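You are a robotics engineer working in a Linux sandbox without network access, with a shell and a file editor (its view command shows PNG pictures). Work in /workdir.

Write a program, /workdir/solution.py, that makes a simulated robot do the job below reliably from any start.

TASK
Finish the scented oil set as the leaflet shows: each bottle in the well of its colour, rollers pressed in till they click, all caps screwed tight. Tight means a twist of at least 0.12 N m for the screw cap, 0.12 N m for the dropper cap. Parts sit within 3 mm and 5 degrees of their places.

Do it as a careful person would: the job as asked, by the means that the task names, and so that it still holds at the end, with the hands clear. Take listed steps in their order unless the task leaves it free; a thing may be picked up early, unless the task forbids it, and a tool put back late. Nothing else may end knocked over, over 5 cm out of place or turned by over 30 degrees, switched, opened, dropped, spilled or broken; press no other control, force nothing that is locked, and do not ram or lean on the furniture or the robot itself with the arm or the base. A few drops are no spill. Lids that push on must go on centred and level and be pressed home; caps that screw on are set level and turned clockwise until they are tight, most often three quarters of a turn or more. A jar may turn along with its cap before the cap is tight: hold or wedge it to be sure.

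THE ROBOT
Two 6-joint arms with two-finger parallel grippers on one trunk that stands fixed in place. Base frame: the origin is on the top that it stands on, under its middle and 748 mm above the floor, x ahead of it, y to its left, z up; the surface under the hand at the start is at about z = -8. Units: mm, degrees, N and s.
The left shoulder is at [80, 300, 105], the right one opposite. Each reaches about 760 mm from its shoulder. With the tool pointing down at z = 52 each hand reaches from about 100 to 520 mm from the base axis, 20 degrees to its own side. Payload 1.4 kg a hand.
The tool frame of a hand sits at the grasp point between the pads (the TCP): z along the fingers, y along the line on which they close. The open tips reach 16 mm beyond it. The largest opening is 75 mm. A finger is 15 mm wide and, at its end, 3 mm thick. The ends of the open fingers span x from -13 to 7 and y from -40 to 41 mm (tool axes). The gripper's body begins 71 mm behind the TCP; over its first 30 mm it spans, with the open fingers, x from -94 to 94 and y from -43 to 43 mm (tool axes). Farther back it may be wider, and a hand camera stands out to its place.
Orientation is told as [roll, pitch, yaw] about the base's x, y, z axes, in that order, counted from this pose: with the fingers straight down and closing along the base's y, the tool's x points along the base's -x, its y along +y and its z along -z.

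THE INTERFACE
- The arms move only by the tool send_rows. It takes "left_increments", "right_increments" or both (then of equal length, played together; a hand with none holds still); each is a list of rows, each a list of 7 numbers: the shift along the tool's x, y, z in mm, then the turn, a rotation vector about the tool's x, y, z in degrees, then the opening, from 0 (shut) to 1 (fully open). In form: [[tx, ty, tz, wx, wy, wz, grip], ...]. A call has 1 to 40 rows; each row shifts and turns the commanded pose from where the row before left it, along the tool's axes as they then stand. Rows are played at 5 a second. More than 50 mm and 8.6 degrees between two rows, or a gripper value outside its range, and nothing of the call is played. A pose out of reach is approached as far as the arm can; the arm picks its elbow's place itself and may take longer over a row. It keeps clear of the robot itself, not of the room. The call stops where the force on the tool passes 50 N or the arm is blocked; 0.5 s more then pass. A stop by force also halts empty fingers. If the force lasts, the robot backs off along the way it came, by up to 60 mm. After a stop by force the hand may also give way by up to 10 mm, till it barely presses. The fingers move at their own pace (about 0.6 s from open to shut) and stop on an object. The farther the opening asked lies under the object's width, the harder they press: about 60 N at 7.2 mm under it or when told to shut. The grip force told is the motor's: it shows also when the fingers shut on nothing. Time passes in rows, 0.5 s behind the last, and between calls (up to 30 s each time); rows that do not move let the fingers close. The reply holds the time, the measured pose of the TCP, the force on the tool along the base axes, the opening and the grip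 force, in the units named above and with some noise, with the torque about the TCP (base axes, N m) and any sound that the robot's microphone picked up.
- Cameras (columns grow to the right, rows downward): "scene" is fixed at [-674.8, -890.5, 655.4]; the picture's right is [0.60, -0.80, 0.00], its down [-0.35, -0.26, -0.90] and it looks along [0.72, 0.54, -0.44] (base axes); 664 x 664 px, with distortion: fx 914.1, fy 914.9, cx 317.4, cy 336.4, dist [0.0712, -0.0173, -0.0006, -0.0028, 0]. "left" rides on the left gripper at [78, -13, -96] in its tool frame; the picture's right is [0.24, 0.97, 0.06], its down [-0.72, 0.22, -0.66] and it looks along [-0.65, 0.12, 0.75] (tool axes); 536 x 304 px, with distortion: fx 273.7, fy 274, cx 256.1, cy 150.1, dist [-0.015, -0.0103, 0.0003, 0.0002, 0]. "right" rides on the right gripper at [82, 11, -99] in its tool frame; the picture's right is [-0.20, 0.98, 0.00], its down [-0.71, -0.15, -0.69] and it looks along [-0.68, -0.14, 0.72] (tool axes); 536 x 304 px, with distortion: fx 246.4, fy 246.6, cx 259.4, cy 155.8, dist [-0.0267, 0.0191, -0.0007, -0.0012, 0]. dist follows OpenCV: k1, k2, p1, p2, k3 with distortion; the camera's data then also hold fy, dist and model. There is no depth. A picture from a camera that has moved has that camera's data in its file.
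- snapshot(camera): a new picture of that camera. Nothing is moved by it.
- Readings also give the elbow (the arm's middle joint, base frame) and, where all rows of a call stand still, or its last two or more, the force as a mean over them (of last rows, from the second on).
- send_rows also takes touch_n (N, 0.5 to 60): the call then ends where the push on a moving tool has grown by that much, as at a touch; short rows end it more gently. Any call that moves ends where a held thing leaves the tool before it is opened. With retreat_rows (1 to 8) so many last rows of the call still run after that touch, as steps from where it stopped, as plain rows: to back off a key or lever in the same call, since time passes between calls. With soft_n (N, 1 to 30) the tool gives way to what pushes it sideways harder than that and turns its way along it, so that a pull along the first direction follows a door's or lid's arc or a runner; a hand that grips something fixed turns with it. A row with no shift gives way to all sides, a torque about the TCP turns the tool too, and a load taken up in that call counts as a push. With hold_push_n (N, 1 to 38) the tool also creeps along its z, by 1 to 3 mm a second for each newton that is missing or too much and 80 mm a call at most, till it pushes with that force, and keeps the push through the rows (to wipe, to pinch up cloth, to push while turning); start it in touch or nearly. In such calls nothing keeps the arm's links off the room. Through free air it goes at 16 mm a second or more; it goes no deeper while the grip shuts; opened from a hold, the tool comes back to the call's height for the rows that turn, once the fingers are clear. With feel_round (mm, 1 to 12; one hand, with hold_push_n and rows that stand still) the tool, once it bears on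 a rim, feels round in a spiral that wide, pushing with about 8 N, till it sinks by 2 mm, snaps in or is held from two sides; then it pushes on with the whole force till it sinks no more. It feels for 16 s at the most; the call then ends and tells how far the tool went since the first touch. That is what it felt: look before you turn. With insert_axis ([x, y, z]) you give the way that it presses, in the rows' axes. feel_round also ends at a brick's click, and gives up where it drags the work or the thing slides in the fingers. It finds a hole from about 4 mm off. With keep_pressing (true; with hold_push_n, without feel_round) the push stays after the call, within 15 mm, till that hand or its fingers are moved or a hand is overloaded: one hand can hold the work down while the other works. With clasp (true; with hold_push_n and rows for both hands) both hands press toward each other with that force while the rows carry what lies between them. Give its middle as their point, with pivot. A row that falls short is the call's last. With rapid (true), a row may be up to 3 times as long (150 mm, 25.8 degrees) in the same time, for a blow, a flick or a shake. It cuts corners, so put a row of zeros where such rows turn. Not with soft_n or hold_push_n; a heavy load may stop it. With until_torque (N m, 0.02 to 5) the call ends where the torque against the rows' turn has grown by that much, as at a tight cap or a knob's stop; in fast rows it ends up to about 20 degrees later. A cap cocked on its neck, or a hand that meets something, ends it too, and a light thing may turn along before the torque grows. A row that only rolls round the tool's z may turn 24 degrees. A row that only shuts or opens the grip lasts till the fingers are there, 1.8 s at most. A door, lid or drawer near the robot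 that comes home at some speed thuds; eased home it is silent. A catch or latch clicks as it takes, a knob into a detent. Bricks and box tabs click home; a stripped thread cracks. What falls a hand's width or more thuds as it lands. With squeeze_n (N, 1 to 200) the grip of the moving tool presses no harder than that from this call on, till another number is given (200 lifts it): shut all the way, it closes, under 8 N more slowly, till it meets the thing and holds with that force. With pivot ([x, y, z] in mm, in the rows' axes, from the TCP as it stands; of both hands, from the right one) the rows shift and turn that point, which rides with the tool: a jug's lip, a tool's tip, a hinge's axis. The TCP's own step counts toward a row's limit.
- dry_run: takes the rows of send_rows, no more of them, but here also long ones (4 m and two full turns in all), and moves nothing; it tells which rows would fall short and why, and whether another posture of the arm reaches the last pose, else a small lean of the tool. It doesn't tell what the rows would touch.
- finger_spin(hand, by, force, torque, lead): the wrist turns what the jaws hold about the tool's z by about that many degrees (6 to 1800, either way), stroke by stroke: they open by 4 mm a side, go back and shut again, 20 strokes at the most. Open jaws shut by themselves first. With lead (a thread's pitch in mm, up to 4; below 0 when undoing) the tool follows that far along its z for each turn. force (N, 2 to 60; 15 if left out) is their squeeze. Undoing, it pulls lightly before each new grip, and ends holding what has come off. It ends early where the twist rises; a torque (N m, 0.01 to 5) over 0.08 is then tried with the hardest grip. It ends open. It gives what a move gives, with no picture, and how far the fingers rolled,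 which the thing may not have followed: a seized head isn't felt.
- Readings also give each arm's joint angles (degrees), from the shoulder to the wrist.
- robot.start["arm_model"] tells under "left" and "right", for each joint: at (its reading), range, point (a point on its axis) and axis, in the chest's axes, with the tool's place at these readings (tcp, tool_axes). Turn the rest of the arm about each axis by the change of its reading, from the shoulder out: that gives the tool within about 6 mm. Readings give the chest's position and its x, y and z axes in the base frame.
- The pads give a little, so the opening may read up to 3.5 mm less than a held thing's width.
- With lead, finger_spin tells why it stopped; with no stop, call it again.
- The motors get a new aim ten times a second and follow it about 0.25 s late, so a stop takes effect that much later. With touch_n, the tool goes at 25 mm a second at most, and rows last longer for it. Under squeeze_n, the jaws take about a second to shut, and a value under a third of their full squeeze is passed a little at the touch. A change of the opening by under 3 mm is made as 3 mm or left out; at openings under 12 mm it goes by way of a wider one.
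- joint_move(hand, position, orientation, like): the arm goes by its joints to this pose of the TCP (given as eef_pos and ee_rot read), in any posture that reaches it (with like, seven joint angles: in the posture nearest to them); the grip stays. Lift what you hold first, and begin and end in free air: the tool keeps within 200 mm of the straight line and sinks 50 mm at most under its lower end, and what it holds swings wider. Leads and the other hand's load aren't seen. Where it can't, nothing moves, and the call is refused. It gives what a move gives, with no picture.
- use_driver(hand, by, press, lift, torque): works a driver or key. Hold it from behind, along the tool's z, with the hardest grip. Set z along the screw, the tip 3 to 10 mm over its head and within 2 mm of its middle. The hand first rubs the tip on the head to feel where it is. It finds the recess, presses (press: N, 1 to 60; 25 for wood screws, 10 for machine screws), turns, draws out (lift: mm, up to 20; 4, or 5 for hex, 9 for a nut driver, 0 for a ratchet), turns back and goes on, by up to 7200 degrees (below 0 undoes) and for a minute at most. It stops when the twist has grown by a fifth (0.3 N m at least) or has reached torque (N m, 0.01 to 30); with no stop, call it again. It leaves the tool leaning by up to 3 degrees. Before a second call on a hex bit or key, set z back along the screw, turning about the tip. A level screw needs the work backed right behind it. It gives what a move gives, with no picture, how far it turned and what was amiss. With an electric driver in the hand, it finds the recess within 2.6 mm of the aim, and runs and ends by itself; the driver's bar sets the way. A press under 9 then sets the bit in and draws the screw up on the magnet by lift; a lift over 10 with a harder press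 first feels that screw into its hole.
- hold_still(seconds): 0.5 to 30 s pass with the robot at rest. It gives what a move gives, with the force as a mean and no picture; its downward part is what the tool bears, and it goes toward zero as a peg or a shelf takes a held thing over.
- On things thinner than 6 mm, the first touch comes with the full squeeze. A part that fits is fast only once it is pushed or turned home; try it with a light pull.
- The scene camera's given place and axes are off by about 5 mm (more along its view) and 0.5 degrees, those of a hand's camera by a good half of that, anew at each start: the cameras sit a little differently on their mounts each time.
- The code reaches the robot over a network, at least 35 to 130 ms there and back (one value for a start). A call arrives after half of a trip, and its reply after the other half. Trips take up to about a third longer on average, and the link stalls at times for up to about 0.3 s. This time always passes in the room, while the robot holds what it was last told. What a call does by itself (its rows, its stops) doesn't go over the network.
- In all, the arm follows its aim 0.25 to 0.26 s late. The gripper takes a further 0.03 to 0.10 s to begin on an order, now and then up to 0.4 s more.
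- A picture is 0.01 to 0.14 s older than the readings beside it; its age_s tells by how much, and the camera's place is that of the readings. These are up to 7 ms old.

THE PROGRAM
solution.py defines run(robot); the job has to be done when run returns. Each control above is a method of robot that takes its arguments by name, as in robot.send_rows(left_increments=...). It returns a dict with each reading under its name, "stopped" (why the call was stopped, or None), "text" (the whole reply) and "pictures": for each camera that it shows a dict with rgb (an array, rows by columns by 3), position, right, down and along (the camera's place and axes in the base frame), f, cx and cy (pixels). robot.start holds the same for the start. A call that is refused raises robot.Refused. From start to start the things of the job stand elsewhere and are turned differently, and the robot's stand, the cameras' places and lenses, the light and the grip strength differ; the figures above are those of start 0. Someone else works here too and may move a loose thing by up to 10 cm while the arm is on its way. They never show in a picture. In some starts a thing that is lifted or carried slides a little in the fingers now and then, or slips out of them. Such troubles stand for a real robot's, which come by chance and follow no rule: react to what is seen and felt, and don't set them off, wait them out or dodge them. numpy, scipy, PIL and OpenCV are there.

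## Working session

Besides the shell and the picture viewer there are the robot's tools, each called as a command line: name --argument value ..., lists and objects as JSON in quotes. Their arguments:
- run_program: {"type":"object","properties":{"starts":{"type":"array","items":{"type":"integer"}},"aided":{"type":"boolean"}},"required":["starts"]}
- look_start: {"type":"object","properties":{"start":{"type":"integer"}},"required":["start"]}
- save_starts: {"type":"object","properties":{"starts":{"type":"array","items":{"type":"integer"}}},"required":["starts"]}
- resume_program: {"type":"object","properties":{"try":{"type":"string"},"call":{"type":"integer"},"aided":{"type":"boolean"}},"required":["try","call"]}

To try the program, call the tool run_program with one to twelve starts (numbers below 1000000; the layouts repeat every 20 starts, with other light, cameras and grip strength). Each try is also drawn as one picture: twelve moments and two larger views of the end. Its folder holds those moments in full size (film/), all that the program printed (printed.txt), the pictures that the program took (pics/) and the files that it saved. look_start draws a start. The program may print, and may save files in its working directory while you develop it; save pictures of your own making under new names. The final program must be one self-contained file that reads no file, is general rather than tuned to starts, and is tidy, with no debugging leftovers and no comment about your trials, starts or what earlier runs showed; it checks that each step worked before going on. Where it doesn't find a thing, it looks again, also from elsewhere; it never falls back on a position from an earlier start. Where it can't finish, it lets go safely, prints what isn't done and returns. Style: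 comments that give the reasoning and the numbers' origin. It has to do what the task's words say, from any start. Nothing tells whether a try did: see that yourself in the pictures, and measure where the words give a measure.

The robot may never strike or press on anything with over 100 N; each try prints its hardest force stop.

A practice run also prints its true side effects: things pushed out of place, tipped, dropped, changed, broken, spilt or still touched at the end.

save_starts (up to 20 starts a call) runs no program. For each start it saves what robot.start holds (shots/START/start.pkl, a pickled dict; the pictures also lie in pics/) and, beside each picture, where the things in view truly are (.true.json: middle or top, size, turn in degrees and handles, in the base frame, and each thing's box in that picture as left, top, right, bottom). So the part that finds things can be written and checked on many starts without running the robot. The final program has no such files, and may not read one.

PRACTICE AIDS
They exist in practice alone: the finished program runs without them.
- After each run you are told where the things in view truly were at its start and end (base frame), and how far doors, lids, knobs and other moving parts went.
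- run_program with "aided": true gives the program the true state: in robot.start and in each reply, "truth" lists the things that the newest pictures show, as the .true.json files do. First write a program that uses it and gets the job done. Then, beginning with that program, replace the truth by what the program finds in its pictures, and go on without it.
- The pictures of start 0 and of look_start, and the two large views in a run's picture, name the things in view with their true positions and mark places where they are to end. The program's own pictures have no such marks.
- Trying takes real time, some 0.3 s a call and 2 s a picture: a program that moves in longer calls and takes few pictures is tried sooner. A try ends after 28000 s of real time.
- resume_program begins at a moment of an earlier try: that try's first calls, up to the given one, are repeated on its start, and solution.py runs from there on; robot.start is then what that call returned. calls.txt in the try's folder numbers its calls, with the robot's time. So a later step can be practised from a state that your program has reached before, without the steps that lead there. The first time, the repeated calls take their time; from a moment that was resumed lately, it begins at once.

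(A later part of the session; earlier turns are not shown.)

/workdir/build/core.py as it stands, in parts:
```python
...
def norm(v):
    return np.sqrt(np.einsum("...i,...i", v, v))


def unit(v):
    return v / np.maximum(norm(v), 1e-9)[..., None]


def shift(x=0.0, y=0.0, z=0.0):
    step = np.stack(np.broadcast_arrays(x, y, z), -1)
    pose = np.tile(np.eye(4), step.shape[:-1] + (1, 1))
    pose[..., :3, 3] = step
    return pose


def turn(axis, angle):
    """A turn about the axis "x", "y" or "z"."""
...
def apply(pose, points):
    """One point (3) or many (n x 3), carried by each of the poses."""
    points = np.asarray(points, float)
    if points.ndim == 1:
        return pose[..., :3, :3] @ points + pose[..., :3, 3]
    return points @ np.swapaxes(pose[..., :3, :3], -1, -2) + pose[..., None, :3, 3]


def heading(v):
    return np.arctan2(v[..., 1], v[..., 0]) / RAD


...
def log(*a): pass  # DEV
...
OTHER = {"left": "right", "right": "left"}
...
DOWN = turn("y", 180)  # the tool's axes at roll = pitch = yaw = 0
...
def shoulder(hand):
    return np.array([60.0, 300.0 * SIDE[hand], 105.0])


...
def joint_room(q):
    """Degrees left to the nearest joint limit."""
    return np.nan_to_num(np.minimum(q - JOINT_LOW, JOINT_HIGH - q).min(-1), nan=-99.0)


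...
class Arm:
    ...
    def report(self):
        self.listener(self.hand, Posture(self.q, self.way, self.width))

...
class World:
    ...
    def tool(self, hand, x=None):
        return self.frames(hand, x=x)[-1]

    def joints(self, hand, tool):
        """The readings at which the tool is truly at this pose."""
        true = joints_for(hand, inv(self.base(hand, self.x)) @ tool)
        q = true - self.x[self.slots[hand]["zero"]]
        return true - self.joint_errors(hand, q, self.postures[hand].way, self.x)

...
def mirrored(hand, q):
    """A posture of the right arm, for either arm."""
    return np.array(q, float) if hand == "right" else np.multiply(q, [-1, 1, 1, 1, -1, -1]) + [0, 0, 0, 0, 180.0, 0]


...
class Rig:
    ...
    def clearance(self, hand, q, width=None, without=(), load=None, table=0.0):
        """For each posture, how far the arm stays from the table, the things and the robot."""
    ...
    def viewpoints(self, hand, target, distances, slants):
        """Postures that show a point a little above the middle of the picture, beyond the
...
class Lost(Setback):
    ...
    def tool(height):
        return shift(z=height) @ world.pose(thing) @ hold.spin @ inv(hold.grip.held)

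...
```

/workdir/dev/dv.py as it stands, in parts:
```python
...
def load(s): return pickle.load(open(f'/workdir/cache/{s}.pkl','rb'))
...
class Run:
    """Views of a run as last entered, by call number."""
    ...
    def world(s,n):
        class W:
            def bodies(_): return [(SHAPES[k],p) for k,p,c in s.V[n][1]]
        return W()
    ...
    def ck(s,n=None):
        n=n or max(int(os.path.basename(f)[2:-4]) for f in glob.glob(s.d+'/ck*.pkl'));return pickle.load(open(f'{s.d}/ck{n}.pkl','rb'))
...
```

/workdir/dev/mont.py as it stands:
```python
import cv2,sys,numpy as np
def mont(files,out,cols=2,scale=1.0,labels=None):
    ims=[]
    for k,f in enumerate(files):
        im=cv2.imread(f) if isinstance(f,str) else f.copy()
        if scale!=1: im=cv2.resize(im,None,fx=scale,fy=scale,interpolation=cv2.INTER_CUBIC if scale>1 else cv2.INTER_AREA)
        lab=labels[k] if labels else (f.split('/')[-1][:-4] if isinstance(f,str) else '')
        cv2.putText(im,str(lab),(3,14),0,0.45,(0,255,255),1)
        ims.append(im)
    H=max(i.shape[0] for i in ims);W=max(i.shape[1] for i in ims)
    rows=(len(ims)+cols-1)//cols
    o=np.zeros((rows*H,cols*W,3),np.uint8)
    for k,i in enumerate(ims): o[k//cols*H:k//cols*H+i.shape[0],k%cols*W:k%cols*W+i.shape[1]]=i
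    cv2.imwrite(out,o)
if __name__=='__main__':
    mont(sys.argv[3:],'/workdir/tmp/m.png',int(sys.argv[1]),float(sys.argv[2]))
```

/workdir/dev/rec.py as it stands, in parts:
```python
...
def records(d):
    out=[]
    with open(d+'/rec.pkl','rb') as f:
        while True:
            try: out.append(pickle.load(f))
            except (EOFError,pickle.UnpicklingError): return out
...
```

```bash
cd /workdir && cat src/e_find.py
```

```text
# ----------------------------------------------------------------------------------------
# Finding things whose place isn't known yet.
# ----------------------------------------------------------------------------------------
CELL = 3.0  # mm, of the map of the table that the arms can reach
MAP = np.stack(np.meshgrid(np.arange(-90, 750, CELL), np.arange(-810, 810, CELL), [0.0],
                           indexing="ij"), -1)[:, :, 0]
# How things show on the map: their colour, its height over the table and its width.
LOOKS = {"table": ("white", 0, 0), "holder": ("warm", 16, 45), "roller": ("white", 8, 15),
         "cap": ("warm", 12, 21), "dropper": ("black", 12, 21), **{name: (name, 30, 24) for name in COLOURS}}


def on_map(values, points):
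    cells = np.round((points - MAP[0, 0])[..., :2] / CELL).astype(int)
    return values[tuple(np.moveaxis(np.clip(cells, 0, np.subtract(values.shape, 1)), -1, 0))]


def from_above(view, image, height):
    """A picture laid flat on the map, as if all that it shows were at this height."""
    uv, inside = view.project(MAP + height * Z)
    return pixels_at(image, uv).astype(np.float32), inside


def peaks(score, count, apart):
    """The places of the map's best scores."""
    size = 2 * int(apart / CELL) + 1
    rows, columns = np.nonzero((score == cv2.dilate(score, np.ones((size, size)))) & (score > 0))
    order = np.argsort(-score[rows, columns])[:count]
    return [(score[cell], MAP[cell]) for cell in zip(rows[order], columns[order])]


def rigid(pose):
    return pose / np.append(norm(pose[:3, :3].T), 1)


def variants(kind, pose, yaws, sizes=(1.0,)):
    """A pose turned about the vertical through the thing's middle, and resized."""
    here = shift(*apply(pose, MIDDLE[kind] * Z))
    return np.concatenate([here @ turn("z", yaws) @ inv(here) @ pose @ np.diag([size] * 3 + [1])
                           for size in sizes])


def find_rack(view):
    """The rack shows as four dark wells in a row, in wood, with its labels toward the robot."""
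    level, inside = from_above(view, view.image.mean(2), D["rh"])
    wood = cv2.blur(from_above(view, view.colour("warm"), D["rh"])[0], (19, 19)) / 255
    around = cv2.morphologyEx(level, cv2.MORPH_CLOSE, np.ones((17, 17)))
    wells = cv2.blur(ramp(level / (around + 1e-3), 0.85, 0.6) * inside, (7, 7)) * ramp(wood, 0.2, 0.5)
    guesses = []
    for yaw, size in zip(*grid(np.arange(-60, 61, 3), np.arange(0.88, 1.15, 0.045))):
        pose = turn("z", yaw) @ np.diag([size] * 3 + [1])
        offsets = apply(pose, [(D["wx"], k * D["wp"], 0) for k in (-1.5, -0.5, 0.5, 1.5)])
        score = np.prod([np.roll(wells, -np.round(o[:2] / CELL).astype(int), (0, 1)) for o in offsets], 0)
        cell = np.unravel_index(score.argmax(), score.shape)
        guesses.append((score[cell], shift(*MAP[cell]) @ pose))
    score, pose = max(guesses, key=lambda guess: guess[0])
    if score < 0.02:
        return None
    poses = variants("rack", pose, np.arange(-3, 3.1), np.arange(0.955, 1.05, 0.015))
    return match([view], SHAPES["rack"], poses, ROBOT_BASE, 8, 1.0, every=3)


def surface_points(views):
    """Points in space, from features that two pictures share."""
    sift, features, points = cv2.SIFT_create(500, contrastThreshold=0.02), [], []
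    for view in views:
        keys, looks = sift.detectAndCompute(cv2.cvtColor(view.rgb, cv2.COLOR_RGB2GRAY), None)
        if len(keys) > 1:
            rays = view.rays(np.array([key.pt for key in keys]))
            free = ~hidden(view.eye, view.eye + 900 * rays, view.hands, 6)
            features.append((view.eye, rays[free], unit(looks[free])))
    for (a, rays_a, looks_a), (b, rays_b, looks_b) in itertools.combinations(features, 2):
        i, j = np.nonzero(looks_a @ looks_b.T > 0.93)
        normal = np.cross(rays_a[i], rays_b[j]) + 1e-9
        depth = np.sum(np.cross(b - a, rays_b[j]) * normal, 1) / norm(normal) ** 2
        meet = (np.abs(unit(normal) @ (b - a)) < 2.5) & (norm(normal) > 0.15) & (depth > 150) & (depth < 800)
        points.append(a + (depth[:, None] * rays_a[i])[meet])
    points = np.vstack(points)
    points = points[(points[:, 0] > 150) & (points[:, 2] > 35) & (points[:, 2] < 330)]
    return points[KDTree(points).query_ball_point(points, 12, return_length=True) > 3]


def find_leaflet(views):
    """The leaflet is a board that leans away from the robot: the plane with the most features.
    Returns the bodies to keep off: the board with all under it, or none."""
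    points, boards = surface_points(views), []
    for yaw, lean in zip(*grid(np.arange(-60, 61, 1.5), np.arange(15, 50, 1.5))):
        axes = turn("z", yaw) @ turn("y", lean)
        counts, levels = np.histogram(points @ axes[:3, 0], np.arange(100, 800, 3.0))
        counts = np.convolve(counts, [1, 2, 1], "same")
        boards.append((counts.max(), axes @ shift(levels[counts.argmax()] + 1.5)))
    count, pose = max(boards, key=lambda board: board[0])
    if count < 60:
        return []
    local = apply(inv(pose), points)
    along = np.sort(local[np.abs(local[:, 0]) < 5, 1])
    along = max(np.split(along, 1 + np.nonzero(np.diff(along) > 70)[0]), key=len)
    sides = np.percentile(along, [0.5, 99.5]) + [-40, 40]  # its margins are blank
    foot = -pose[2, 3] / pose[2, 2]
    face = apply(pose, np.stack(grid([-4], sides, [foot, foot + 360]), 1))
    return [(Shape(Solid(np.vstack([face, face * [1, 1, 0]]))), np.eye(4))]


def table_maps(views, bodies, kinds):
    """How much each place looks like each kind of thing, on average over the pictures that
    show it with none of the bodies in the way. The steeper a picture sees it, the more it counts."""
    sums = np.zeros((len(kinds), *MAP.shape[:2], 2), np.float32)
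    for view in views:
        columns, rows = (np.arange(1.5, size, 4) for size in view.size)
        rays = view.rays(np.stack(grid(rows, columns)[::-1], 1))
        ends = view.eye + rays * view.pose[2, 3] / np.maximum(-rays[:, 2:], 0.1)
        free = ~hidden(view.eye, ends, bodies, 1.5 + view.eye[2] / 150) & ~hidden(view.eye, ends, view.hands, 4)
        free = cv2.resize(free.reshape(len(rows), -1).astype(np.float32), view.size) > 0.95
        steep = unit(view.eye - MAP)[..., 2:] ** 4
        places = {height: view.project(MAP + height * Z) for height in {LOOKS[kind][1] for kind in kinds}}
        for total, kind in zip(sums, kinds):
            uv, inside = places[LOOKS[kind][1]]
            both = np.dstack([telltale(kind, view) * free, free]).astype(np.float32)
            total += steep * inside[..., None] * pixels_at(both, uv)
    return dict(zip(kinds, sums[..., 0] / (sums[..., 1] + 0.05)))


def telltale(kind, view):
    fit = view.colour(LOOKS[kind][0]) / 255
    if kind == "table":
        return ndimage.binary_erosion((fit > 0.5) & (view.busy < 0.02), iterations=2, border_value=1)
    if kind == "roller":  # a crest of brightness, some mm wide, that falls off to every side
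        size = 2.7 * view.focal[0] / view.eye[2]
        level = cv2.GaussianBlur(np.log(view.image.min(2) + 0.1), (0, 0), size)
        xx, yy, xy = (cv2.Sobel(level, -1, *order, scale=size ** 2 / 4) for order in ((2, 0), (0, 2), (1, 1)))
        bulge = -(xx + yy) / 2 - np.hypot((xx - yy) / 2, xy)
        return fit * ramp(bulge - 0.4 * size * np.hypot(*np.gradient(level)), 0.004, 0.03)
    return fit


def free_table(plain, rack, bodies):
    """Each place's distance from the end of the table's free part: from jars, wall and floor,
    which are wide patches that don't look plain and aren't explained by known bodies."""
    bare = plain > 0.45
    for shape, pose in bodies:
        bare |= shape.solids[0].gap(apply(inv(pose), MAP + Z)) < 25
    local = apply(inv(rack), MAP)
    bare |= (np.abs(local[..., 0]) < 140) & (np.abs(local[..., 1] + 110) < 290)  # round rack and holder
    for hand in SIDE:
        bare |= norm((MAP - shoulder(hand))[..., :2]) < 125  # the arm can't see its own foot
    inside = ndimage.distance_transform_edt(ndimage.distance_transform_edt(~bare, CELL) < 36, CELL) > 43
    pieces = ndimage.label(inside)[0]
    inside = pieces == on_map(pieces, rack[:3, 3])
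    return ndimage.distance_transform_edt(inside, CELL) - ndimage.distance_transform_edt(~inside, CELL) - 10


def resting_poses(kind, step):
    """The ways in which a thing can rest with its middle over the origin, at scale 1."""
    corners = SHAPES[kind].bounds.corners
    yaws = np.arange(0, 360, step)
    if kind == "holder":
        return turn("z", np.arange(-60, 61, step / 4))
    lying = turn("z", yaws) @ shift(z=corners[:, 0].max()) @ turn("y", 90) @ shift(z=-MIDDLE[kind])
    if kind == "dropper":
        return lying
    standing = turn("z", yaws[yaws < (90 if kind in COLOURS else 1)]) @ shift(z=-corners[:, 2].min())
    upturned = [shift(z=corners[:, 2].max()) @ turn("y", 180)] if kind == "cap" else []
    return np.array([*lying, *standing, *upturned])


def shaded_roller(eye, points, pose):
    """How bright a roller and the table round it look, from the eye through each point. Light
    comes from above, the steel ball is darker, and the roller keeps light off the table."""
    ground = eye + (points - eye) * eye[2] / (eye[2] - points[..., 2:])
    level, nearest = 0.85, np.zeros(points.shape[:-1])
    for radius, z in ((8.3, 5), (5, -4.5)):
        centre = apply(pose, z * Z)
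        level = level * (1 - 0.6 * np.minimum(radius ** 2 * centre[2] / norm(ground - centre) ** 3, 1))
    for solid, paleness in zip(SHAPES["roller"].solids, (1, 1, 0.7)):
        enters, leaves = solid.passage(apply(inv(pose), eye), apply(inv(pose), ground), 0)
        surface, upward = leaves.min(-1), (solid.planes[:, :3] @ pose[2, :3])[leaves.argmin(-1)]
        front = surface > np.maximum(enters, nearest)
        level[front], nearest[front] = paleness * (0.74 + 0.24 * upward[front]), surface[front]
    return level


def match_shading(views, poses, bodies, reach, cell):
    """A roller is white on white, and its edges can be too faint to search by. So its shading
    is correlated with the pictures, which are laid flat at its height for that."""
    def detail(level, valid):
        both = np.dstack([np.log(level + 0.1) * valid, valid + 1e-6]).astype(np.float32)
        fine, coarse = (cv2.GaussianBlur(both, (0, 0), blur) for blur in (1.15, 5 / cell))
        return 0.2 * np.tanh(5 * (fine[..., 0] / fine[..., 1] - coarse[..., 0] / coarse[..., 1])) * valid

    def sums(patch, weights):
        return cv2.matchTemplate(patch.astype(np.float32), weights.astype(np.float32), cv2.TM_CCORR)

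    centre, border = apply(poses[0], MIDDLE["roller"] * Z), round(reach / cell)
    half = round(21 / cell) + border
    plane = centre + cell * np.moveaxis(np.mgrid[-half:half + 1, -half:half + 1, :1], 0, -1)[:, :, 0]
    inner, middles = (plane[cut:-cut, cut:-cut] for cut in (border, half - border))
    scores = np.zeros((len(poses), *middles.shape[:2]))
    for view in views:
        uv, free = view.project(plane)
        free[free] = ~hidden(view.eye, (plane + 7 * unit(plane - view.eye))[free], bodies + view.hands, 2.5)
        patch = detail(pixels_at(view.image, uv).min(2), free)
        window = ramp(norm(np.cross(inner - centre, unit(view.eye - centre))), 20, 14)
        energy = sums(patch ** 2 + 0.01 ** 2, window)  # with a floor for the grain
        for score, pose in zip(scores, poses):
            expected = detail(shaded_roller(view.eye, inner, pose), np.ones_like(window))
            own_energy = sums(0.85 + 0.15 * free, window * expected ** 2)
            score += sums(patch, window * expected) / np.sqrt(energy * own_energy) / len(views)
    scores *= room_at(middles, bodies) > 4
    best = np.unravel_index(scores.argmax(), scores.shape)
    return Match(max(scores[best], 0) ** 2, shift(*middles[best[1:]] - centre) @ poses[best[0]], 0, 0, 0)


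def best_pose(views, kind, poses, bodies, reach, step):
    """Search by shifting the poses over the table, first coarsely and then finely."""
    if kind == "roller":
        return match_shading(views, poses, bodies, reach, 0.75 * step)
    rough = match(views, SHAPES[kind], poses, bodies, reach, step, every=3)
    return match(views, SHAPES[kind], variants(kind, rough.pose, np.arange(-8, 9, 2)), bodies, 3, 0.6)


def best_views(views, point, bodies, count):
    """The nearest and steepest pictures that show all round a point."""
    around = point + circle(11, 0, 4)

    def worth(view):
        shown = view.project(around)[1] & ~hidden(view.eye, around, bodies + view.hands)
        return shown.mean() ** 2 * view.pose[2, 3] / norm(view.eye - point) ** 3

    ranked = sorted(zip(map(worth, views), range(len(views))), reverse=True)
    return [views[k] for value, k in ranked[:count] if value > 0]


def guesses(world, kind, views, count):
    """Where such a thing may be, apart from those that are known: the best guesses first."""
    bodies, (_, height, width) = world.bodies(), LOOKS[kind]
    likely = table_maps(views, bodies, [kind])[kind]
    spot, around = (cv2.GaussianBlur(likely, (0, 0), share * width / CELL) for share in (0.3, 0.9))
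    vacant = (room_at(MAP + height * Z, bodies) > 3) & (world.table > -45)
    poses, found = world.sized(np.eye(4)) @ resting_poses(kind, 30 if kind == "roller" else 12), []
    reach, step = (75, 3) if kind == "holder" else (0.45 * height + 4.5, 1.7)
    for strength, seed in peaks((spot - around - 0.005) * vacant, count, width):
        shown_in = best_views(views, seed + (height + 6) * Z, bodies, 4)
        guess = best_pose(shown_in, kind, shift(*seed) @ poses, bodies, reach, step)
        found.append((guess.score * strength ** 0.35, guess))
    return [guess for _, guess in sorted(found, key=lambda pair: -pair[0])]
```

```bash
cd /workdir && cat dev/go.py && cat dev/sm dev/lg dev/tr && cat dev/ed.py && cat tmp/h1.py tmp/v3.py && grep -n "^def \|^class \|    def " dev/dv.py && ls cache | tr '\n' ' '
```

```text
"""Dev wrapper: recording, log file, checkpoints."""
import sys;sys.path[:0]=['/workdir/build','/workdir/dev']
from dv import *
import core
def begin(robot,ck=None):
    r=robot if isinstance(robot,Replay) else Rec(robot);t0=time.time();live=isinstance(r,Rec)
    f=open('log.txt' if live else '/workdir/tmp/log.txt','w')
    if live: shutil.copy('/workdir/build/core.py','core_used.txt')
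    def log(*a): print(r.n,*[round(float(x),2) if isinstance(x,(float,np.floating)) else x for x in a],file=f,flush=True)
    def checkpoint(obj,label=''):
        log('CHECKPOINT',label,'real',round(time.time()-t0),'cpu',round(time.process_time()))
        if live: pickle.dump(obj,open(f'ck{r.n}.pkl','wb'))
    core.log,core.checkpoint=log,checkpoint
    if ck is None: return r
    job=pickle.load(open(ck,'rb'));rig=job.rig if hasattr(job,'rig') else job
    rig.robot=r
    for a in rig.arms.values():
        a.robot=r
        a.__dict__.setdefault('barred',[np.full(6,999.)])
        if not hasattr(a,'lead_cov'): a.aim_known=True;a.friction=FRICTION.copy();a.lead_cov=np.diag([.09]*6+[.0016]*6);a.sounds=''
    if live: open('from.txt','w').write(ck)
    return r,job
_look=Rig.look
def look(s,hand):
    v=_look(s,hand);v.n=s.robot.n;flush(s);s.__dict__['_v']=None;PEND[:]=[v,s.world];return v
PEND=[]
def flush(s=None):
    pass
def save_view(w,v):
    if os.path.exists('rec.pkl'):
        with open('views.pkl','ab') as f: pickle.dump((v.n,{k:x for k,x in v.__dict__.items() if k not in('rgb','edge_maps','tints')},[(t.kind,w.sized(w.pose(t)),t.carrier) for t in w.known()]),f)
_enter=World.enter
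def enter(w,v):
    _enter(w,v)
    if hasattr(v,'n'): save_view(w,v)
def look(s,hand):
    v=_look(s,hand);v.n=s.robot.n;save_view(s.world,v);return v
Rig.look=look;World.enter=enter
#!/usr/bin/env python3
"""sm RUN [from to]: one-line story of a run"""
import sys,re,glob
for d in sorted(glob.glob('/workdir/runs/'+sys.argv[1]+('' if 'start' in sys.argv[1] else '_*'))):
    a,b=(int(x) for x in (sys.argv[2:]+['0','99999'][len(sys.argv)-2:]));o=[];taps=0;last=None
    for l in open(d+'/log.txt'):
        w=re.sub(r'[\[\]]',' ',l).split()
        if not w or not w[0].isdigit() or len(w)<2 or not a<=int(w[0])<=b: continue
        s=None
        if w[1]=='tap': taps+=1
        if w[1]=='plan': s=f"{w[2][:3]}>{w[17][:3] if len(w)==18 else 'spare'} {w[7][0]}{w[9]} m{float(w[6]):.0f}"
        if w[1]=='down' and taps: s=f'taps{taps}';taps=0
        if w[1]=='SETBACK': s='!'+' '.join(x for x in w[2:9] if x not in('the','arm','was','it','for'))+(f' taps{taps}' if taps else '');taps=0
        if w[1]=='measure': s=f'h{float(w[4]):.1f}'
        if s and s!=last: o.append(s if s[0] in 'ht' else w[0]+':'+s)
        last=s or last
    print(d.split('/')[-1],' '.join(o))
#!/bin/sh
# lg run from to [pattern]
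awk -v a=$2 -v b=$3 '$1>=a && $1<=b' /workdir/runs/$1/log.txt | grep -E "${4:-.}" | sed -E 's/ +/ /g; s/\[ /[/g; s/ \]/]/g; s/([^0-9])0\.([0-9])/\1.\2/g; s/track //' | cut -c1-150
#!/usr/bin/env python3
"""tr RUN kind [from]: where such things truly were seen, by call"""
import sys;sys.path[:0]=['/workdir/build','/workdir/dev']
from dv import *
R=records('/workdir/runs/'+sys.argv[1]);S={}
for n,r in enumerate(R):
    if n and r[0]=='snapshot':
        for t in r[2].get('truth') or []:
            if sys.argv[2] in t['name']:
                k=next((k for k in S if norm(np.subtract(k,t['centre']))<4),tuple(t['centre']));S.setdefault(k,[]).append((n,t.get('tilt')))
print('; '.join(f"{v[0][0]}-{v[-1][0]}x{len(v)} {np.array(k).astype(int).tolist()} t{v[-1][1]}".replace(', ',',') for k,v in S.items() if v[-1][0]>=int((sys.argv+['0'])[3]))[:900])
def sub(f,a,b,n=1):
    p='/workdir/src/'+f if '/' not in f else f;s=open(p).read()
    assert s.count(a)>=1,('missing',a)
    assert n==0 or s.count(a)==n,('count',s.count(a),a)
    open(p,'w').write(s.replace(a,b))
def between(f,a,b,new):
    p='/workdir/src/'+f if '/' not in f else f;s=open(p).read();i=s.index(a);j=s.index(b,i+len(a)) if b else len(s)
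    open(p,'w').write(s[:i]+new+s[j:])
def setdims(d):
    import re
    p='/workdir/src/c_shapes.py';s=open(p).read()
    for k,v in d.items(): s,n=re.subn(r'(?<![\w"])%s=-?[\d.]+(?=[,)])'%k,'%s=%g'%(k,round(float(v),2)),s,count=1);assert n==1,k
    open(p,'w').write(s)
import sys;sys.path[:0]=['/workdir/build','/workdir/dev']
from dv import *
rigs=[Run(d).ck(n).rig for d,n in (('026_start3',715),('026_start0',402))]
res=[]
for sw,lift,el,q4,q5,q6 in itertools.product((35,50),(0,15),(95,110),(5,25,45),(90,),(-90,90)):
    q=np.array([sw,lift,el,q4,q5,q6.]);t=links('right',q)[-1]
    if not 130<t[2,3]<230: continue
    out=[]
    for rig,h in ((rigs[0],'right'),(rigs[1],'left')):
        w=rig.world;o=OTHER[h]
        for k,a in rig.arms.items(): a.q=mirrored(k,q if k==h else [-40,-25,110,70,90,0]);a.width=14;a.report()
        T=w.tool(h);p=apply(T,10*Z);c=rig.clearance(h,rig.arms[h].q[None],table=100)[0]
        Q,eyes=rig.viewpoints(o,p,[160,180,200],[10,25,40,55]);s=np.abs(unit(eyes-p)@T[:3,1]);m=s>.85;Q,eyes=Q[m],eyes[m]
        ok=rig.clearance(o,Q,table=90)>10;d=norm(eyes-p)[ok].round()
        out.append((round(c),*[int((d==x).sum()) for x in (160,180,200)]))
    res.append((sum(x[1]*3+x[2] for x in out),q.astype(int).tolist(),t[:3,3].round().astype(int).tolist(),round(float(t[2,2]),2),out))
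for r in sorted(res)[::-1][:8]: print(*r)
import sys;sys.path[:0]=['/workdir/build','/workdir/dev']
from dv import *
"""v3 half RUN:n,n[:kind] ..."""
half=float(sys.argv[1]);C=[]
for a in sys.argv[2:]:
    a=a.split(':');R=Run(a[0])
    for n in map(int,a[1].split(',')):
        n=max(k for k in R.V if k<=n)
        if len(a)>2: p=np.array(eval(a[2]),float) if ',' in a[2] else a[2] if a[2] in SIDE else apply([x for x in R.V[n][1] if x[0]==a[2]][0][1],68*Z*(a[2] in COLOURS))
        else: k=[x for x in R.V[n][1] if x[2]][0];p=apply(k[1],SHAPES[k[0]].bounds.corners[:,2].min()*Z*.6)
        C.append((R,n,p))
o=min(260,1400//len(C))
cv2.imwrite('tmp/a.png',np.vstack([np.hstack([R.crop(n,p,half,o,ov) for R,n,p in C]) for ov in (0,1)]))
8:class DimWorld(World):
10:    def setup(s,keys,mean,cov):
13:    def edge_rows(s,view,shape,pose,others,change,reach,found_at):
24:def alt(keys):
28:def setD(d):
30:def overlay(w,view,bodies=None,s=2,crop=None):
40:def postures(r,cmd=None):
47:def replay(d,fn,stop=10**9):
56:def parts(rig,hand,q,width=None,without=(),load=None):
62:def all_truth(R):
67:def load(s): return pickle.load(open(f'/workdir/cache/{s}.pkl','rb'))
68:def mosaic(w,views,h=0):
74:def mp(p): return (int(MAP.shape[1]-1-(p[1]-MAP[0,0,1])/CELL+.5),int(MAP.shape[0]-1-(p[0]-MAP[0,0,0])/CELL+.5))
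75:def crop(v,p,half=30,out=240,w=None,bodies=None):
85:def _shape(k): return SHAPES[k]
86:def _red(s):
90:class Run:
92:    def __init__(s,d):
99:    def view(s,n):
101:    def world(s,n):
103:            def bodies(_): return [(SHAPES[k],p) for k,p,c in s.V[n][1]]
105:    def crop(s,n,p=None,half=40,out=300,over=True):
110:    def full(s,n,sc=1):
112:    def ck(s,n=None):
114:def stream(p):
120:def aims(R,hand,cmd=None):
0.pkl 1.pkl 10.pkl 11.pkl 12.pkl 13.pkl 14.pkl 15.pkl 16.pkl 17.pkl 18.pkl 19.pkl 2.pkl 3.pkl 4.pkl 5.pkl 6.pkl 7.pkl 8.pkl 9.pkl c0.pkl c10.pkl c13.pkl c16.pkl c18.pkl c3.pkl c5.pkl c9.pkl t0.pkl t1.pkl t10.pkl t11.pkl t12.pkl t13.pkl t14.pkl t15.pkl t16.pkl t17.pkl t18.pkl t19.pkl t2.pkl t3.pkl t4.pkl t5.pkl t6.pkl t7.pkl t8.pkl t9.pkl 
```

```bash
cd /workdir && sed -n 40,135p dev/dv.py | cut -c1-220; sed -i 's/q6\.\]/q6],float/' tmp/h1.py; sed -i 's/q6\],float)/q6],float)/' tmp/h1.py; time python3 tmp/h1.py 2>&1 | tail -9
```

```text
def postures(r,cmd=None):
    o={}
    for h in SIDE:
        q=joints_for(h,read_tool(r,h));o[h]=Posture(q,np.zeros(6) if cmd is None else np.sign(joints_for(h,cmd[h])-q),r[h+'_grip_width'])
    return o
from rec import *
import traceback
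def replay(d,fn,stop=10**9):
    """Runs fn(robot) on a record; returns its result (or None) and the locals of all frames at the exception."""
    r=Replay(d,stop)
    try: return fn(r),{},r
    except BaseException as e:
        tb=e.__traceback__;L={}
        while tb: L[tb.tb_frame.f_code.co_name]=tb.tb_frame.f_locals;tb=tb.tb_next
        if not isinstance(e,(End,Setback)): traceback.print_exc(-3)
        print('replay ended at',r.n,repr(e));return None,L,r
def parts(rig,hand,q,width=None,without=(),load=None):
    other=rig.arms[OTHER[hand]];q=np.atleast_2d(q)
    near,fore,far=rig.arm_balls(hand,q,rig.arms[hand].width if width is None else width,load);outer=np.concatenate([fore,far],-2)
    theirs=np.vstack(rig.arm_balls(other.hand,other.q,other.width))
    return dict(bodies=gap_to_bodies(outer,rig.world.bodies([*without,load])),table=(outer[...,2]-outer[...,3]).min(-1),own=gap_between(far,near),other=gap_between(np.concatenate([near,outer],-2),theirs))
KIND={'lavender oil bottle':'lavender','rose oil bottle':'rose','mint oil bottle':'mint','marigold oil bottle':'marigold','screw cap':'cap','roller insert':'roller','dropper cap':'dropper'}
def all_truth(R):
    T={}
    for tr in [R[0].get('truth') or []]+[r[2].get('truth') or [] for r in R[1:] if r[0]=='snapshot']:
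        for t in tr: T[(t['name'],*t['centre'])]=dict(t,kind=KIND.get(t['name'],t['name']))
    return list(T.values())
def load(s): return pickle.load(open(f'/workdir/cache/{s}.pkl','rb'))
def mosaic(w,views,h=0):
    acc=0
    for v in views:
        im,ins=from_above(v,v.image,h);ins&=~hidden(v.eye,MAP.reshape(-1,3)+h*Z,v.hands,4).reshape(ins.shape)
        wt=ins/(norm(MAP-v.pose[:3,3]*[1,1,0])/100+.5)**10;acc=acc+np.dstack([im*wt[...,None],wt])
    return np.clip(190*acc[...,2::-1]/(acc[...,3:]+1e-40),0,255).astype(np.uint8)[::-1,::-1].copy()
def mp(p): return (int(MAP.shape[1]-1-(p[1]-MAP[0,0,1])/CELL+.5),int(MAP.shape[0]-1-(p[0]-MAP[0,0,0])/CELL+.5))
def crop(v,p,half=30,out=240,w=None,bodies=None):
    u=v.project(np.array(p,float))[0];s=out/(2*half*v.focal[0]/apply(inv(v.pose),p)[2])
    M=np.array([[-s,0,out/2+s*u[0]],[0,-s,out/2+s*u[1]]]);im=cv2.warpAffine(v.rgb[:,:,::-1],M,(out,out),flags=cv2.INTER_CUBIC)
    if w is not None:
        allb=w.bodies()+v.hands
        for b in (allb if bodies is None else bodies):
            if len(b[0].creases)+len(b[0].flanks)==0: continue
            e,sh=visible_edges(v,b[0],b[1],[o for o in allb if not(o[0] is b[0] and norm(o[1][:3,3]-b[1][:3,3])<12)])
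            for q in v.project(apply(b[1],e[sh,:3]))[0]: cv2.circle(im,np.round(M@[*q,1]).astype(int).tolist(),0,(0,255,0),1)
    return im
def _shape(k): return SHAPES[k]
def _red(s):
    k=[k for k,v in SHAPES.items() if v is s]
    return (_shape,(k[0],)) if k else (object.__new__,(Shape,),s.__dict__)
Shape.__reduce__=_red
class Run:
    """Views of a run as last entered, by call number."""
    def __init__(s,d):
        s.d=d if '/' in d else '/workdir/runs/'+d;s.R=records(s.d);s.V={}
        with open(s.d+'/views.pkl','rb') as f:
            while True:
                try: n,v,t=pickle.load(f);s.V[n]=(v,t)
                except (EOFError,pickle.UnpicklingError): break
        s.log=[l.rstrip() for l in open(s.d+'/log.txt')]
    def view(s,n):
        v=View.__new__(View);v.__dict__.update(s.V[n][0]);v.rgb=rgb(s,n);v.things=s.V[n][1];return v
    def world(s,n):
        class W:
            def bodies(_): return [(SHAPES[k],p) for k,p,c in s.V[n][1]]
        return W()
    def crop(s,n,p=None,half=40,out=300,over=True):
        v=s.view(n)
        if p is None: p=v.hands[2 if v.hand=='left' else 5][1][:3]@[0,0,25,1]
        if isinstance(p,str): p=v.hands[2 if p=='left' else 5][1][:3]@[0,0,20,1]
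        im=crop(v,p,half,out,s.world(n) if over else None);cv2.putText(im,str(n),(3,14),0,.45,(0,255,255));return im
    def full(s,n,sc=1):
        im=cv2.resize(rgb(s,n)[::-1,::-1,::-1],None,fx=sc,fy=sc,interpolation=cv2.INTER_AREA);cv2.putText(im,str(n),(3,14),0,.45,(0,255,255));return im
    def ck(s,n=None):
        n=n or max(int(os.path.basename(f)[2:-4]) for f in glob.glob(s.d+'/ck*.pkl'));return pickle.load(open(f'{s.d}/ck{n}.pkl','rb'))
def stream(p):
    out=[]
    with open(p,'rb') as f:
        while True:
            try: out.append(pickle.load(f))
            except (EOFError,pickle.UnpicklingError): return out
def aims(R,hand,cmd=None):
    """(n, aims of all rows, q after, reply, request) for each call that moves the hand."""
    out=[]
    for n,r in enumerate(R):
        if not n or isinstance(r[2],str): continue
        if r[0]=='joint_move' and r[1]['hand']==hand: cmd=read_tool({hand+'_eef_pos':r[1]['position'],hand+'_ee_rot':r[1]['orientation']},hand)
        if hand+'_increments' in r[1]:
            A=[]
            for row in r[1][hand+'_increments']: cmd=cmd@nudge(row[:6]);A.append(joints_for(hand,cmd))
            out.append((n,np.array(A),joints_for(hand,read_tool(r[2],hand)),r[2],r[1]))
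    return out
  File "/workdir/build/core.py", line 1342, in clearance
    return np.min([gap_to_bodies(outer, self.world.bodies([*without, *loads])),
                   ~~~~~~~~~~~~~^^^^^^^^^^^^^^^^^^^^^^^^^^^^^^^^^^^^^^^^^^^^^^
  File "/workdir/build/core.py", line 1255, in gap_to_bodies
    low, high = (centres - radii[..., None]).min((0, 1)), (centres + radii[..., None]).max((0, 1))
                ~~~~~~~~~~~~~~~~~~~~~~~~~~~~~~~~^^^^^^^^
    return umr_minimum(a, axis, None, out, keepdims, initial, where)
ValueError: zero-size array to reduction operation minimum which has no identity
real	0m1.608s
user	0m0.987s
sys	0m0.202s
```

```bash
cd /workdir && dev/sm 026 | cut -c1-1500; df -h /workdir | tail -1; du -sh runs; dev/lg 026_start3 0 9999 "inhand|down|plan" | head -50
```

```text
026_start0 192:min>min r0 m14 h-0.2 232:ros>ros r0 m13 taps1 h-0.3 280:lav>lav r-15 m13 h-0.0 325:mar>mar l-30 m12 taps5 h0.7 402:rol>lav r-58 m11 h-0.1 472:rol>spare r180 m7 507:rol>min r58 m11 555:!roller isn't where 675:rol>spare r180 m2 818:rol>spare r90 m9 849:!right stopped: stopped in 989:rol>spare r90 m9 1043:!out of right arm's reach 1269:!no roller found
026_start16 188:ros>ros l0 m14 h-0.1 236:mar>mar l0 m13 h0.7 288:lav>lav l-15 m13 h-0.3 334:min>min l0 m13 h-0.2 381:rol>lav r-72 m12 h-0.1 446:rol>ros r-72 m11 taps22 559:!roller isn't where 581:rol>min l-64 m11 584:!roller isn't where 611:rol>min r-72 m8 684:!right stopped: right hand taps22 802:!no grip on roller 1303:!right stopped: stopped in 1400:rol>min r-72 m11 taps2 1479:!roller isn't where 1503:rol>ros r-72 m11 h-0.1 1565:!no grip on roller
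026_start3 190:min>min l0 m14 h-0.1 231:mar>mar l0 m14 h-1.6 274:lav>lav l-15 m13 h-0.7 326:ros>ros l-15 m13 taps1 h-0.2 375:rol>min r58 m11 taps44 h-0.0 532:rol>lav l72 m10 h-0.3 609:rol>spare r-90 m9 648:rol>ros l52 m11 h-0.2 715:cap>lav l-72 m12 h-0.2 h-5.5 850:cap>min r64 m11 h-0.0 h-5.9 995:cap>ros r-72 m10 h0.9 h-5.5 1148:dro>mar l72 m10 h-1.5 h-7.0
026_start5 188:min>min r0 m14 h0.9 241:lav>lav l0 m14 h-0.1 287:ros>ros l0 m13 taps1 h0.6 342:mar>mar r-30 m12 h-1.8 390:rol>lav l58 m11 h-0.2 467:rol>ros r58 m10 476:!right stopped: right hand 482:rol>ros r52 m9 488:!right stopped: right hand 494:rol>ros r64 m8 499:!roller isn't where 512:rol>spare r90 m8 525:!right stopped: stopped in 639:rol>spare l-120 m7 795:rol>ros r58 m10 taps2 h0.0 987:!no roller found
/dev/vda        252G  5.6G   76G   7% /
2.8G	runs
190 plan mint [277. 151. 29.] 13.58 left lean 0 slack 11 w 23 7.22 7.22 4 mint
205 inhand .35 .35 [-0. 0. 0.]
220 down mint -6.56
231 plan marigold [187. 108. 29.] 13.56 left lean 0 slack 11 w 31 7.32 7.18 3 marigold
247 inhand .49 .49 [-0. 0. -0.]
263 down marigold .41
274 plan lavender [397. 75. 29.] 13.26 left lean -15 slack 11 w 23 7.36 7.24 2 lavender
295 inhand .46 .46 [0. -.75 0.]
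315 down lavender -.51
326 plan rose [498. 371. 29.] 13.16 left lean -15 slack 11 w 23 7.24 7.18 1 rose
345 inhand .45 .46 [-.75 2.25 0.]
364 down rose -.39
375 plan roller [502. 10. 7.] 10.79 right lean 58 slack 11 w 14 5.48 5.34 5 mint
392 inhand .16 .27 [0. -3. 9.]
436 inhand .24 .34 [2.25 1.5 33.]
477 inhand .11 .25 [-5.25 -2.25 -30.]
493 down roller 1.39
532 plan roller [244. 111. 7.] 10.47 left lean 72 slack 11 w 14 5.39 5.1 2 lavender
548 inhand .29 .29 [-.75 -.75 -0.]
569 down roller 4.18
609 plan roller [426. -180. 7.] 8.93 right lean -90 slack 11 w 14 5.69 5.67 2 [150. -34.]
631 inhand .3 .31 [-.75 1.5 6.]
648 plan roller [150. -30. 7.] 10.93 left lean 52 slack 11 w 14 5.45 5.47 1 rose
667 inhand .17 .3 [-4.5 3. 12.]
681 down roller 1.02
715 plan cap [224. 46. 11.] 11.91 left lean -72 slack 11 w 22 6.1 6.15 9 lavender
731 inhand .45 .45 [.75 -1.5 0.]
744 down cap -.15
850 plan cap [226. -186. 11.] 11.41 right lean 64 slack 11 w 22 5.77 5.77 4 mint
865 inhand .49 .49 [.75 -1.5 0.]
877 down cap .76
995 plan cap [415. -70. 11.] 10.33 right lean -72 slack 11 w 22 4.81 6.28 1 rose
1012 inhand .4 .41 [0. -2.25 0.]
1032 down cap .87
1148 plan dropper [328. -113. 12.] 10.08 left lean 72 slack 11 w 24 4.89 4.88 1 marigold
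1172 inhand .44 .44 [-.75 .75 0.]
1201 down dropper -.45
```

```bash
cd /workdir && cat > tmp/h1.py <<'E'
import sys;sys.path[:0]=['/workdir/build','/workdir/dev']
from dv import *
rigs=[Run(d).ck(n).rig for d,n in (('026_start3',715),('026_start0',402))]
for r in rigs: r.world.things=[]
res=[]
for x,y,lean,roll in itertools.product((200,300,400),(-120,0,120),(20,40,55),(90,-90)):
    out=[]
    for rig,h in ((rigs[0],'right'),):
        w=rig.world;o=OTHER[h]
        p=np.array([x,y,120.]);T=shift(*p)@turn('z',heading(p-shoulder(h)))@turn('y',-lean)@turn('z',roll)@DOWN
        q=w.joints(h,T)
        if joint_room(q)<3: out.append('x');continue
        for k,a in rig.arms.items(): a.q=q if k==h else mirrored(k,[-40,-25,110,70,90,0]);a.width=14;a.report()
        T=w.tool(h);p=apply(T,10*Z);c=rig.clearance(h,rig.arms[h].q[None])[0]
        Q,eyes=rig.viewpoints(o,p,[150,170,200],[10,25,40,55]);s=np.abs(unit(eyes-p)@T[:3,1]);m=s>.85;Q,eyes=Q[m],eyes[m]
        if not len(Q): out.append('-');continue
        ok=rig.clearance(o,Q,table=80)>10;d=norm(eyes-p)[ok].round()
        out.append((round(c),*[int((d==x).sum()) for x in (150,170,200)]))
    if roll==90: print(x,y,lean,*out,end=' ')
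    else: print(*out,end='\n' if lean==55 else ' | ')
E
time python3 tmp/h1.py
```

```text
200 -120 20 (40, 0, 0, 0) (40, 0, 0, 0) | 200 -120 40 (40, 0, 0, 12) (40, 0, 0, 15) | 200 -120 55 x x
200 0 20 (40, 0, 0, 3) (40, 0, 0, 3) | 200 0 40 (32, 0, 0, 16) (40, 0, 0, 19) | 200 0 55 (30, 0, 0, 41) (40, 0, 0, 49)
200 120 20 (40, 0, 0, 0) (40, 0, 0, 0) | 200 120 40 (40, 0, 0, 5) (40, 0, 0, 5) | 200 120 55 (40, 0, 0, 15) (40, 0, 0, 20)
300 -120 20 (40, 0, 0, 2) (40, 0, 0, 2) | 300 -120 40 (40, 0, 0, 5) (40, 0, 0, 5) | 300 -120 55 (40, 0, 0, 11) (40, 0, 0, 12)
300 0 20 (40, 0, 0, 2) (40, 0, 0, 2) | 300 0 40 (40, 0, 0, 9) (40, 0, 0, 10) | 300 0 55 (40, 0, 0, 23) (40, 0, 0, 24)
300 120 20 (40, 0, 0, 1) (40, 0, 0, 2) | 300 120 40 (40, 0, 0, 7) (40, 0, 0, 8) | 300 120 55 (40, 0, 0, 21) (40, 0, 0, 22)
400 -120 20 (40, 0, 0, 0) (40, 0, 0, 0) | 400 -120 40 (40, 0, 0, 0) (40, 0, 0, 0) | 400 -120 55 (40, 0, 0, 3) (40, 0, 0, 4)
400 0 20 (40, 0, 0, 0) (40, 0, 0, 1) | 400 0 40 (40, 0, 0, 4) (40, 0, 0, 4) | 400 0 55 (40, 0, 0, 9) (40, 0, 0, 9)
400 120 20 (40, 0, 0, 0) (40, 0, 0, 0) | 400 120 40 (40, 0, 0, 3) (40, 0, 0, 3) | 400 120 55 (40, 0, 0, 12) (40, 0, 0, 14)
real	0m2.284s
user	0m2.192s
sys	0m0.092s
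```

```bash
cd /workdir && cat > tmp/h2.py <<'E'
import sys;sys.path[:0]=['/workdir/build','/workdir/dev']
from dv import *
for d in ('026_start3','026_start16','026_start0','026_start5'):
    R=records('runs/'+d);L={}
    for l in open(f'runs/{d}/log.txt'):
        w=l.split()
        if len(w)>1 and w[0].isdigit(): L.setdefault(int(w[0]),w[1])
    F=collections.defaultdict(list)
    for n,r in enumerate(R):
        if n and r[0]=='send_rows' and not isinstance(r[2],str):
            h='left' if 'left_increments' in r[1] else 'right'
            k=L.get(n) if L.get(n) in('lower','tap','press','rock') else 'soft' if 'soft_n' in r[1] else 'plain'
            F[k].append(norm(np.array(r[2][h+'_force'])))
    print(d,{k:np.percentile(v,[50,90,98,100]).round().astype(int).tolist() for k,v in F.items()})
E
python3 tmp/h2.py; python3 - <<'E'
import json,glob
for s in (6,26,12,32):
    T={}
    for f in glob.glob(f'/workdir/shots/{s}/pics/*.true.json'):
        j=json.load(open(f));j=j if isinstance(j,list) else j.get('things',j)
        for t in j:
            if 'roller' in t['name'] or 'rack' in t['name']: T[str(t.get('centre'))]=(t['name'][:6],t.get('centre'),t.get('tilt'),t.get('size'))
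    print(s,list(T.values()))
E
```

```text
026_start3 {'plain': [3, 5, 7, 8], 'soft': [2, 4, 6, 8], 'lower': [2, 5, 6, 8], 'tap': [4, 6, 7, 7], 'press': [11, 20, 25, 26], 'rock': [5, 5, 5, 5]}
026_start16 {'plain': [2, 4, 6, 8], 'soft': [3, 20, 30, 33], 'lower': [2, 4, 5, 22], 'press': [4, 5, 5, 5], 'tap': [4, 37, 37, 38], 'rock': [5, 7, 7, 7]}
026_start0 {'plain': [2, 4, 7, 9], 'soft': [2, 10, 14, 37], 'lower': [2, 24, 42, 49], 'tap': [2, 5, 6, 6], 'rock': [5, 6, 7, 7], 'press': [12, 22, 23, 23]}
026_start5 {'plain': [2, 4, 6, 13], 'soft': [2, 4, 7, 10], 'lower': [2, 6, 12, 14], 'tap': [4, 4, 4, 4], 'rock': [4, 5, 5, 5], 'press': [11, 19, 23, 23]}
6 [('roller', [230.0, -399.0, 0.0], 90, [15.0, 15.0, 21.0]), ('roller', [328.0, -203.0, 0.0], 90, [15.0, 15.0, 21.0])]
26 [('roller', [282.0, -108.0, 10.0], 0, [15.0, 15.0, 21.0]), ('roller', [230.0, -399.0, 0.0], 90, [15.0, 15.0, 21.0]), ('roller', [328.0, -203.0, 0.0], 90, [15.0, 15.0, 21.0])]
12 [('roller', [80.0, -21.0, 3.0], 90, [16.0, 16.0, 22.0]), ('roller', [382.0, -33.0, 3.0], 90, [16.0, 16.0, 22.0])]
32 [('roller', [80.0, -21.0, 3.0], 90, [16.0, 16.0, 22.0]), ('roller', [289.0, 198.0, 9.0], 90, [16.0, 16.0, 22.0])]
```

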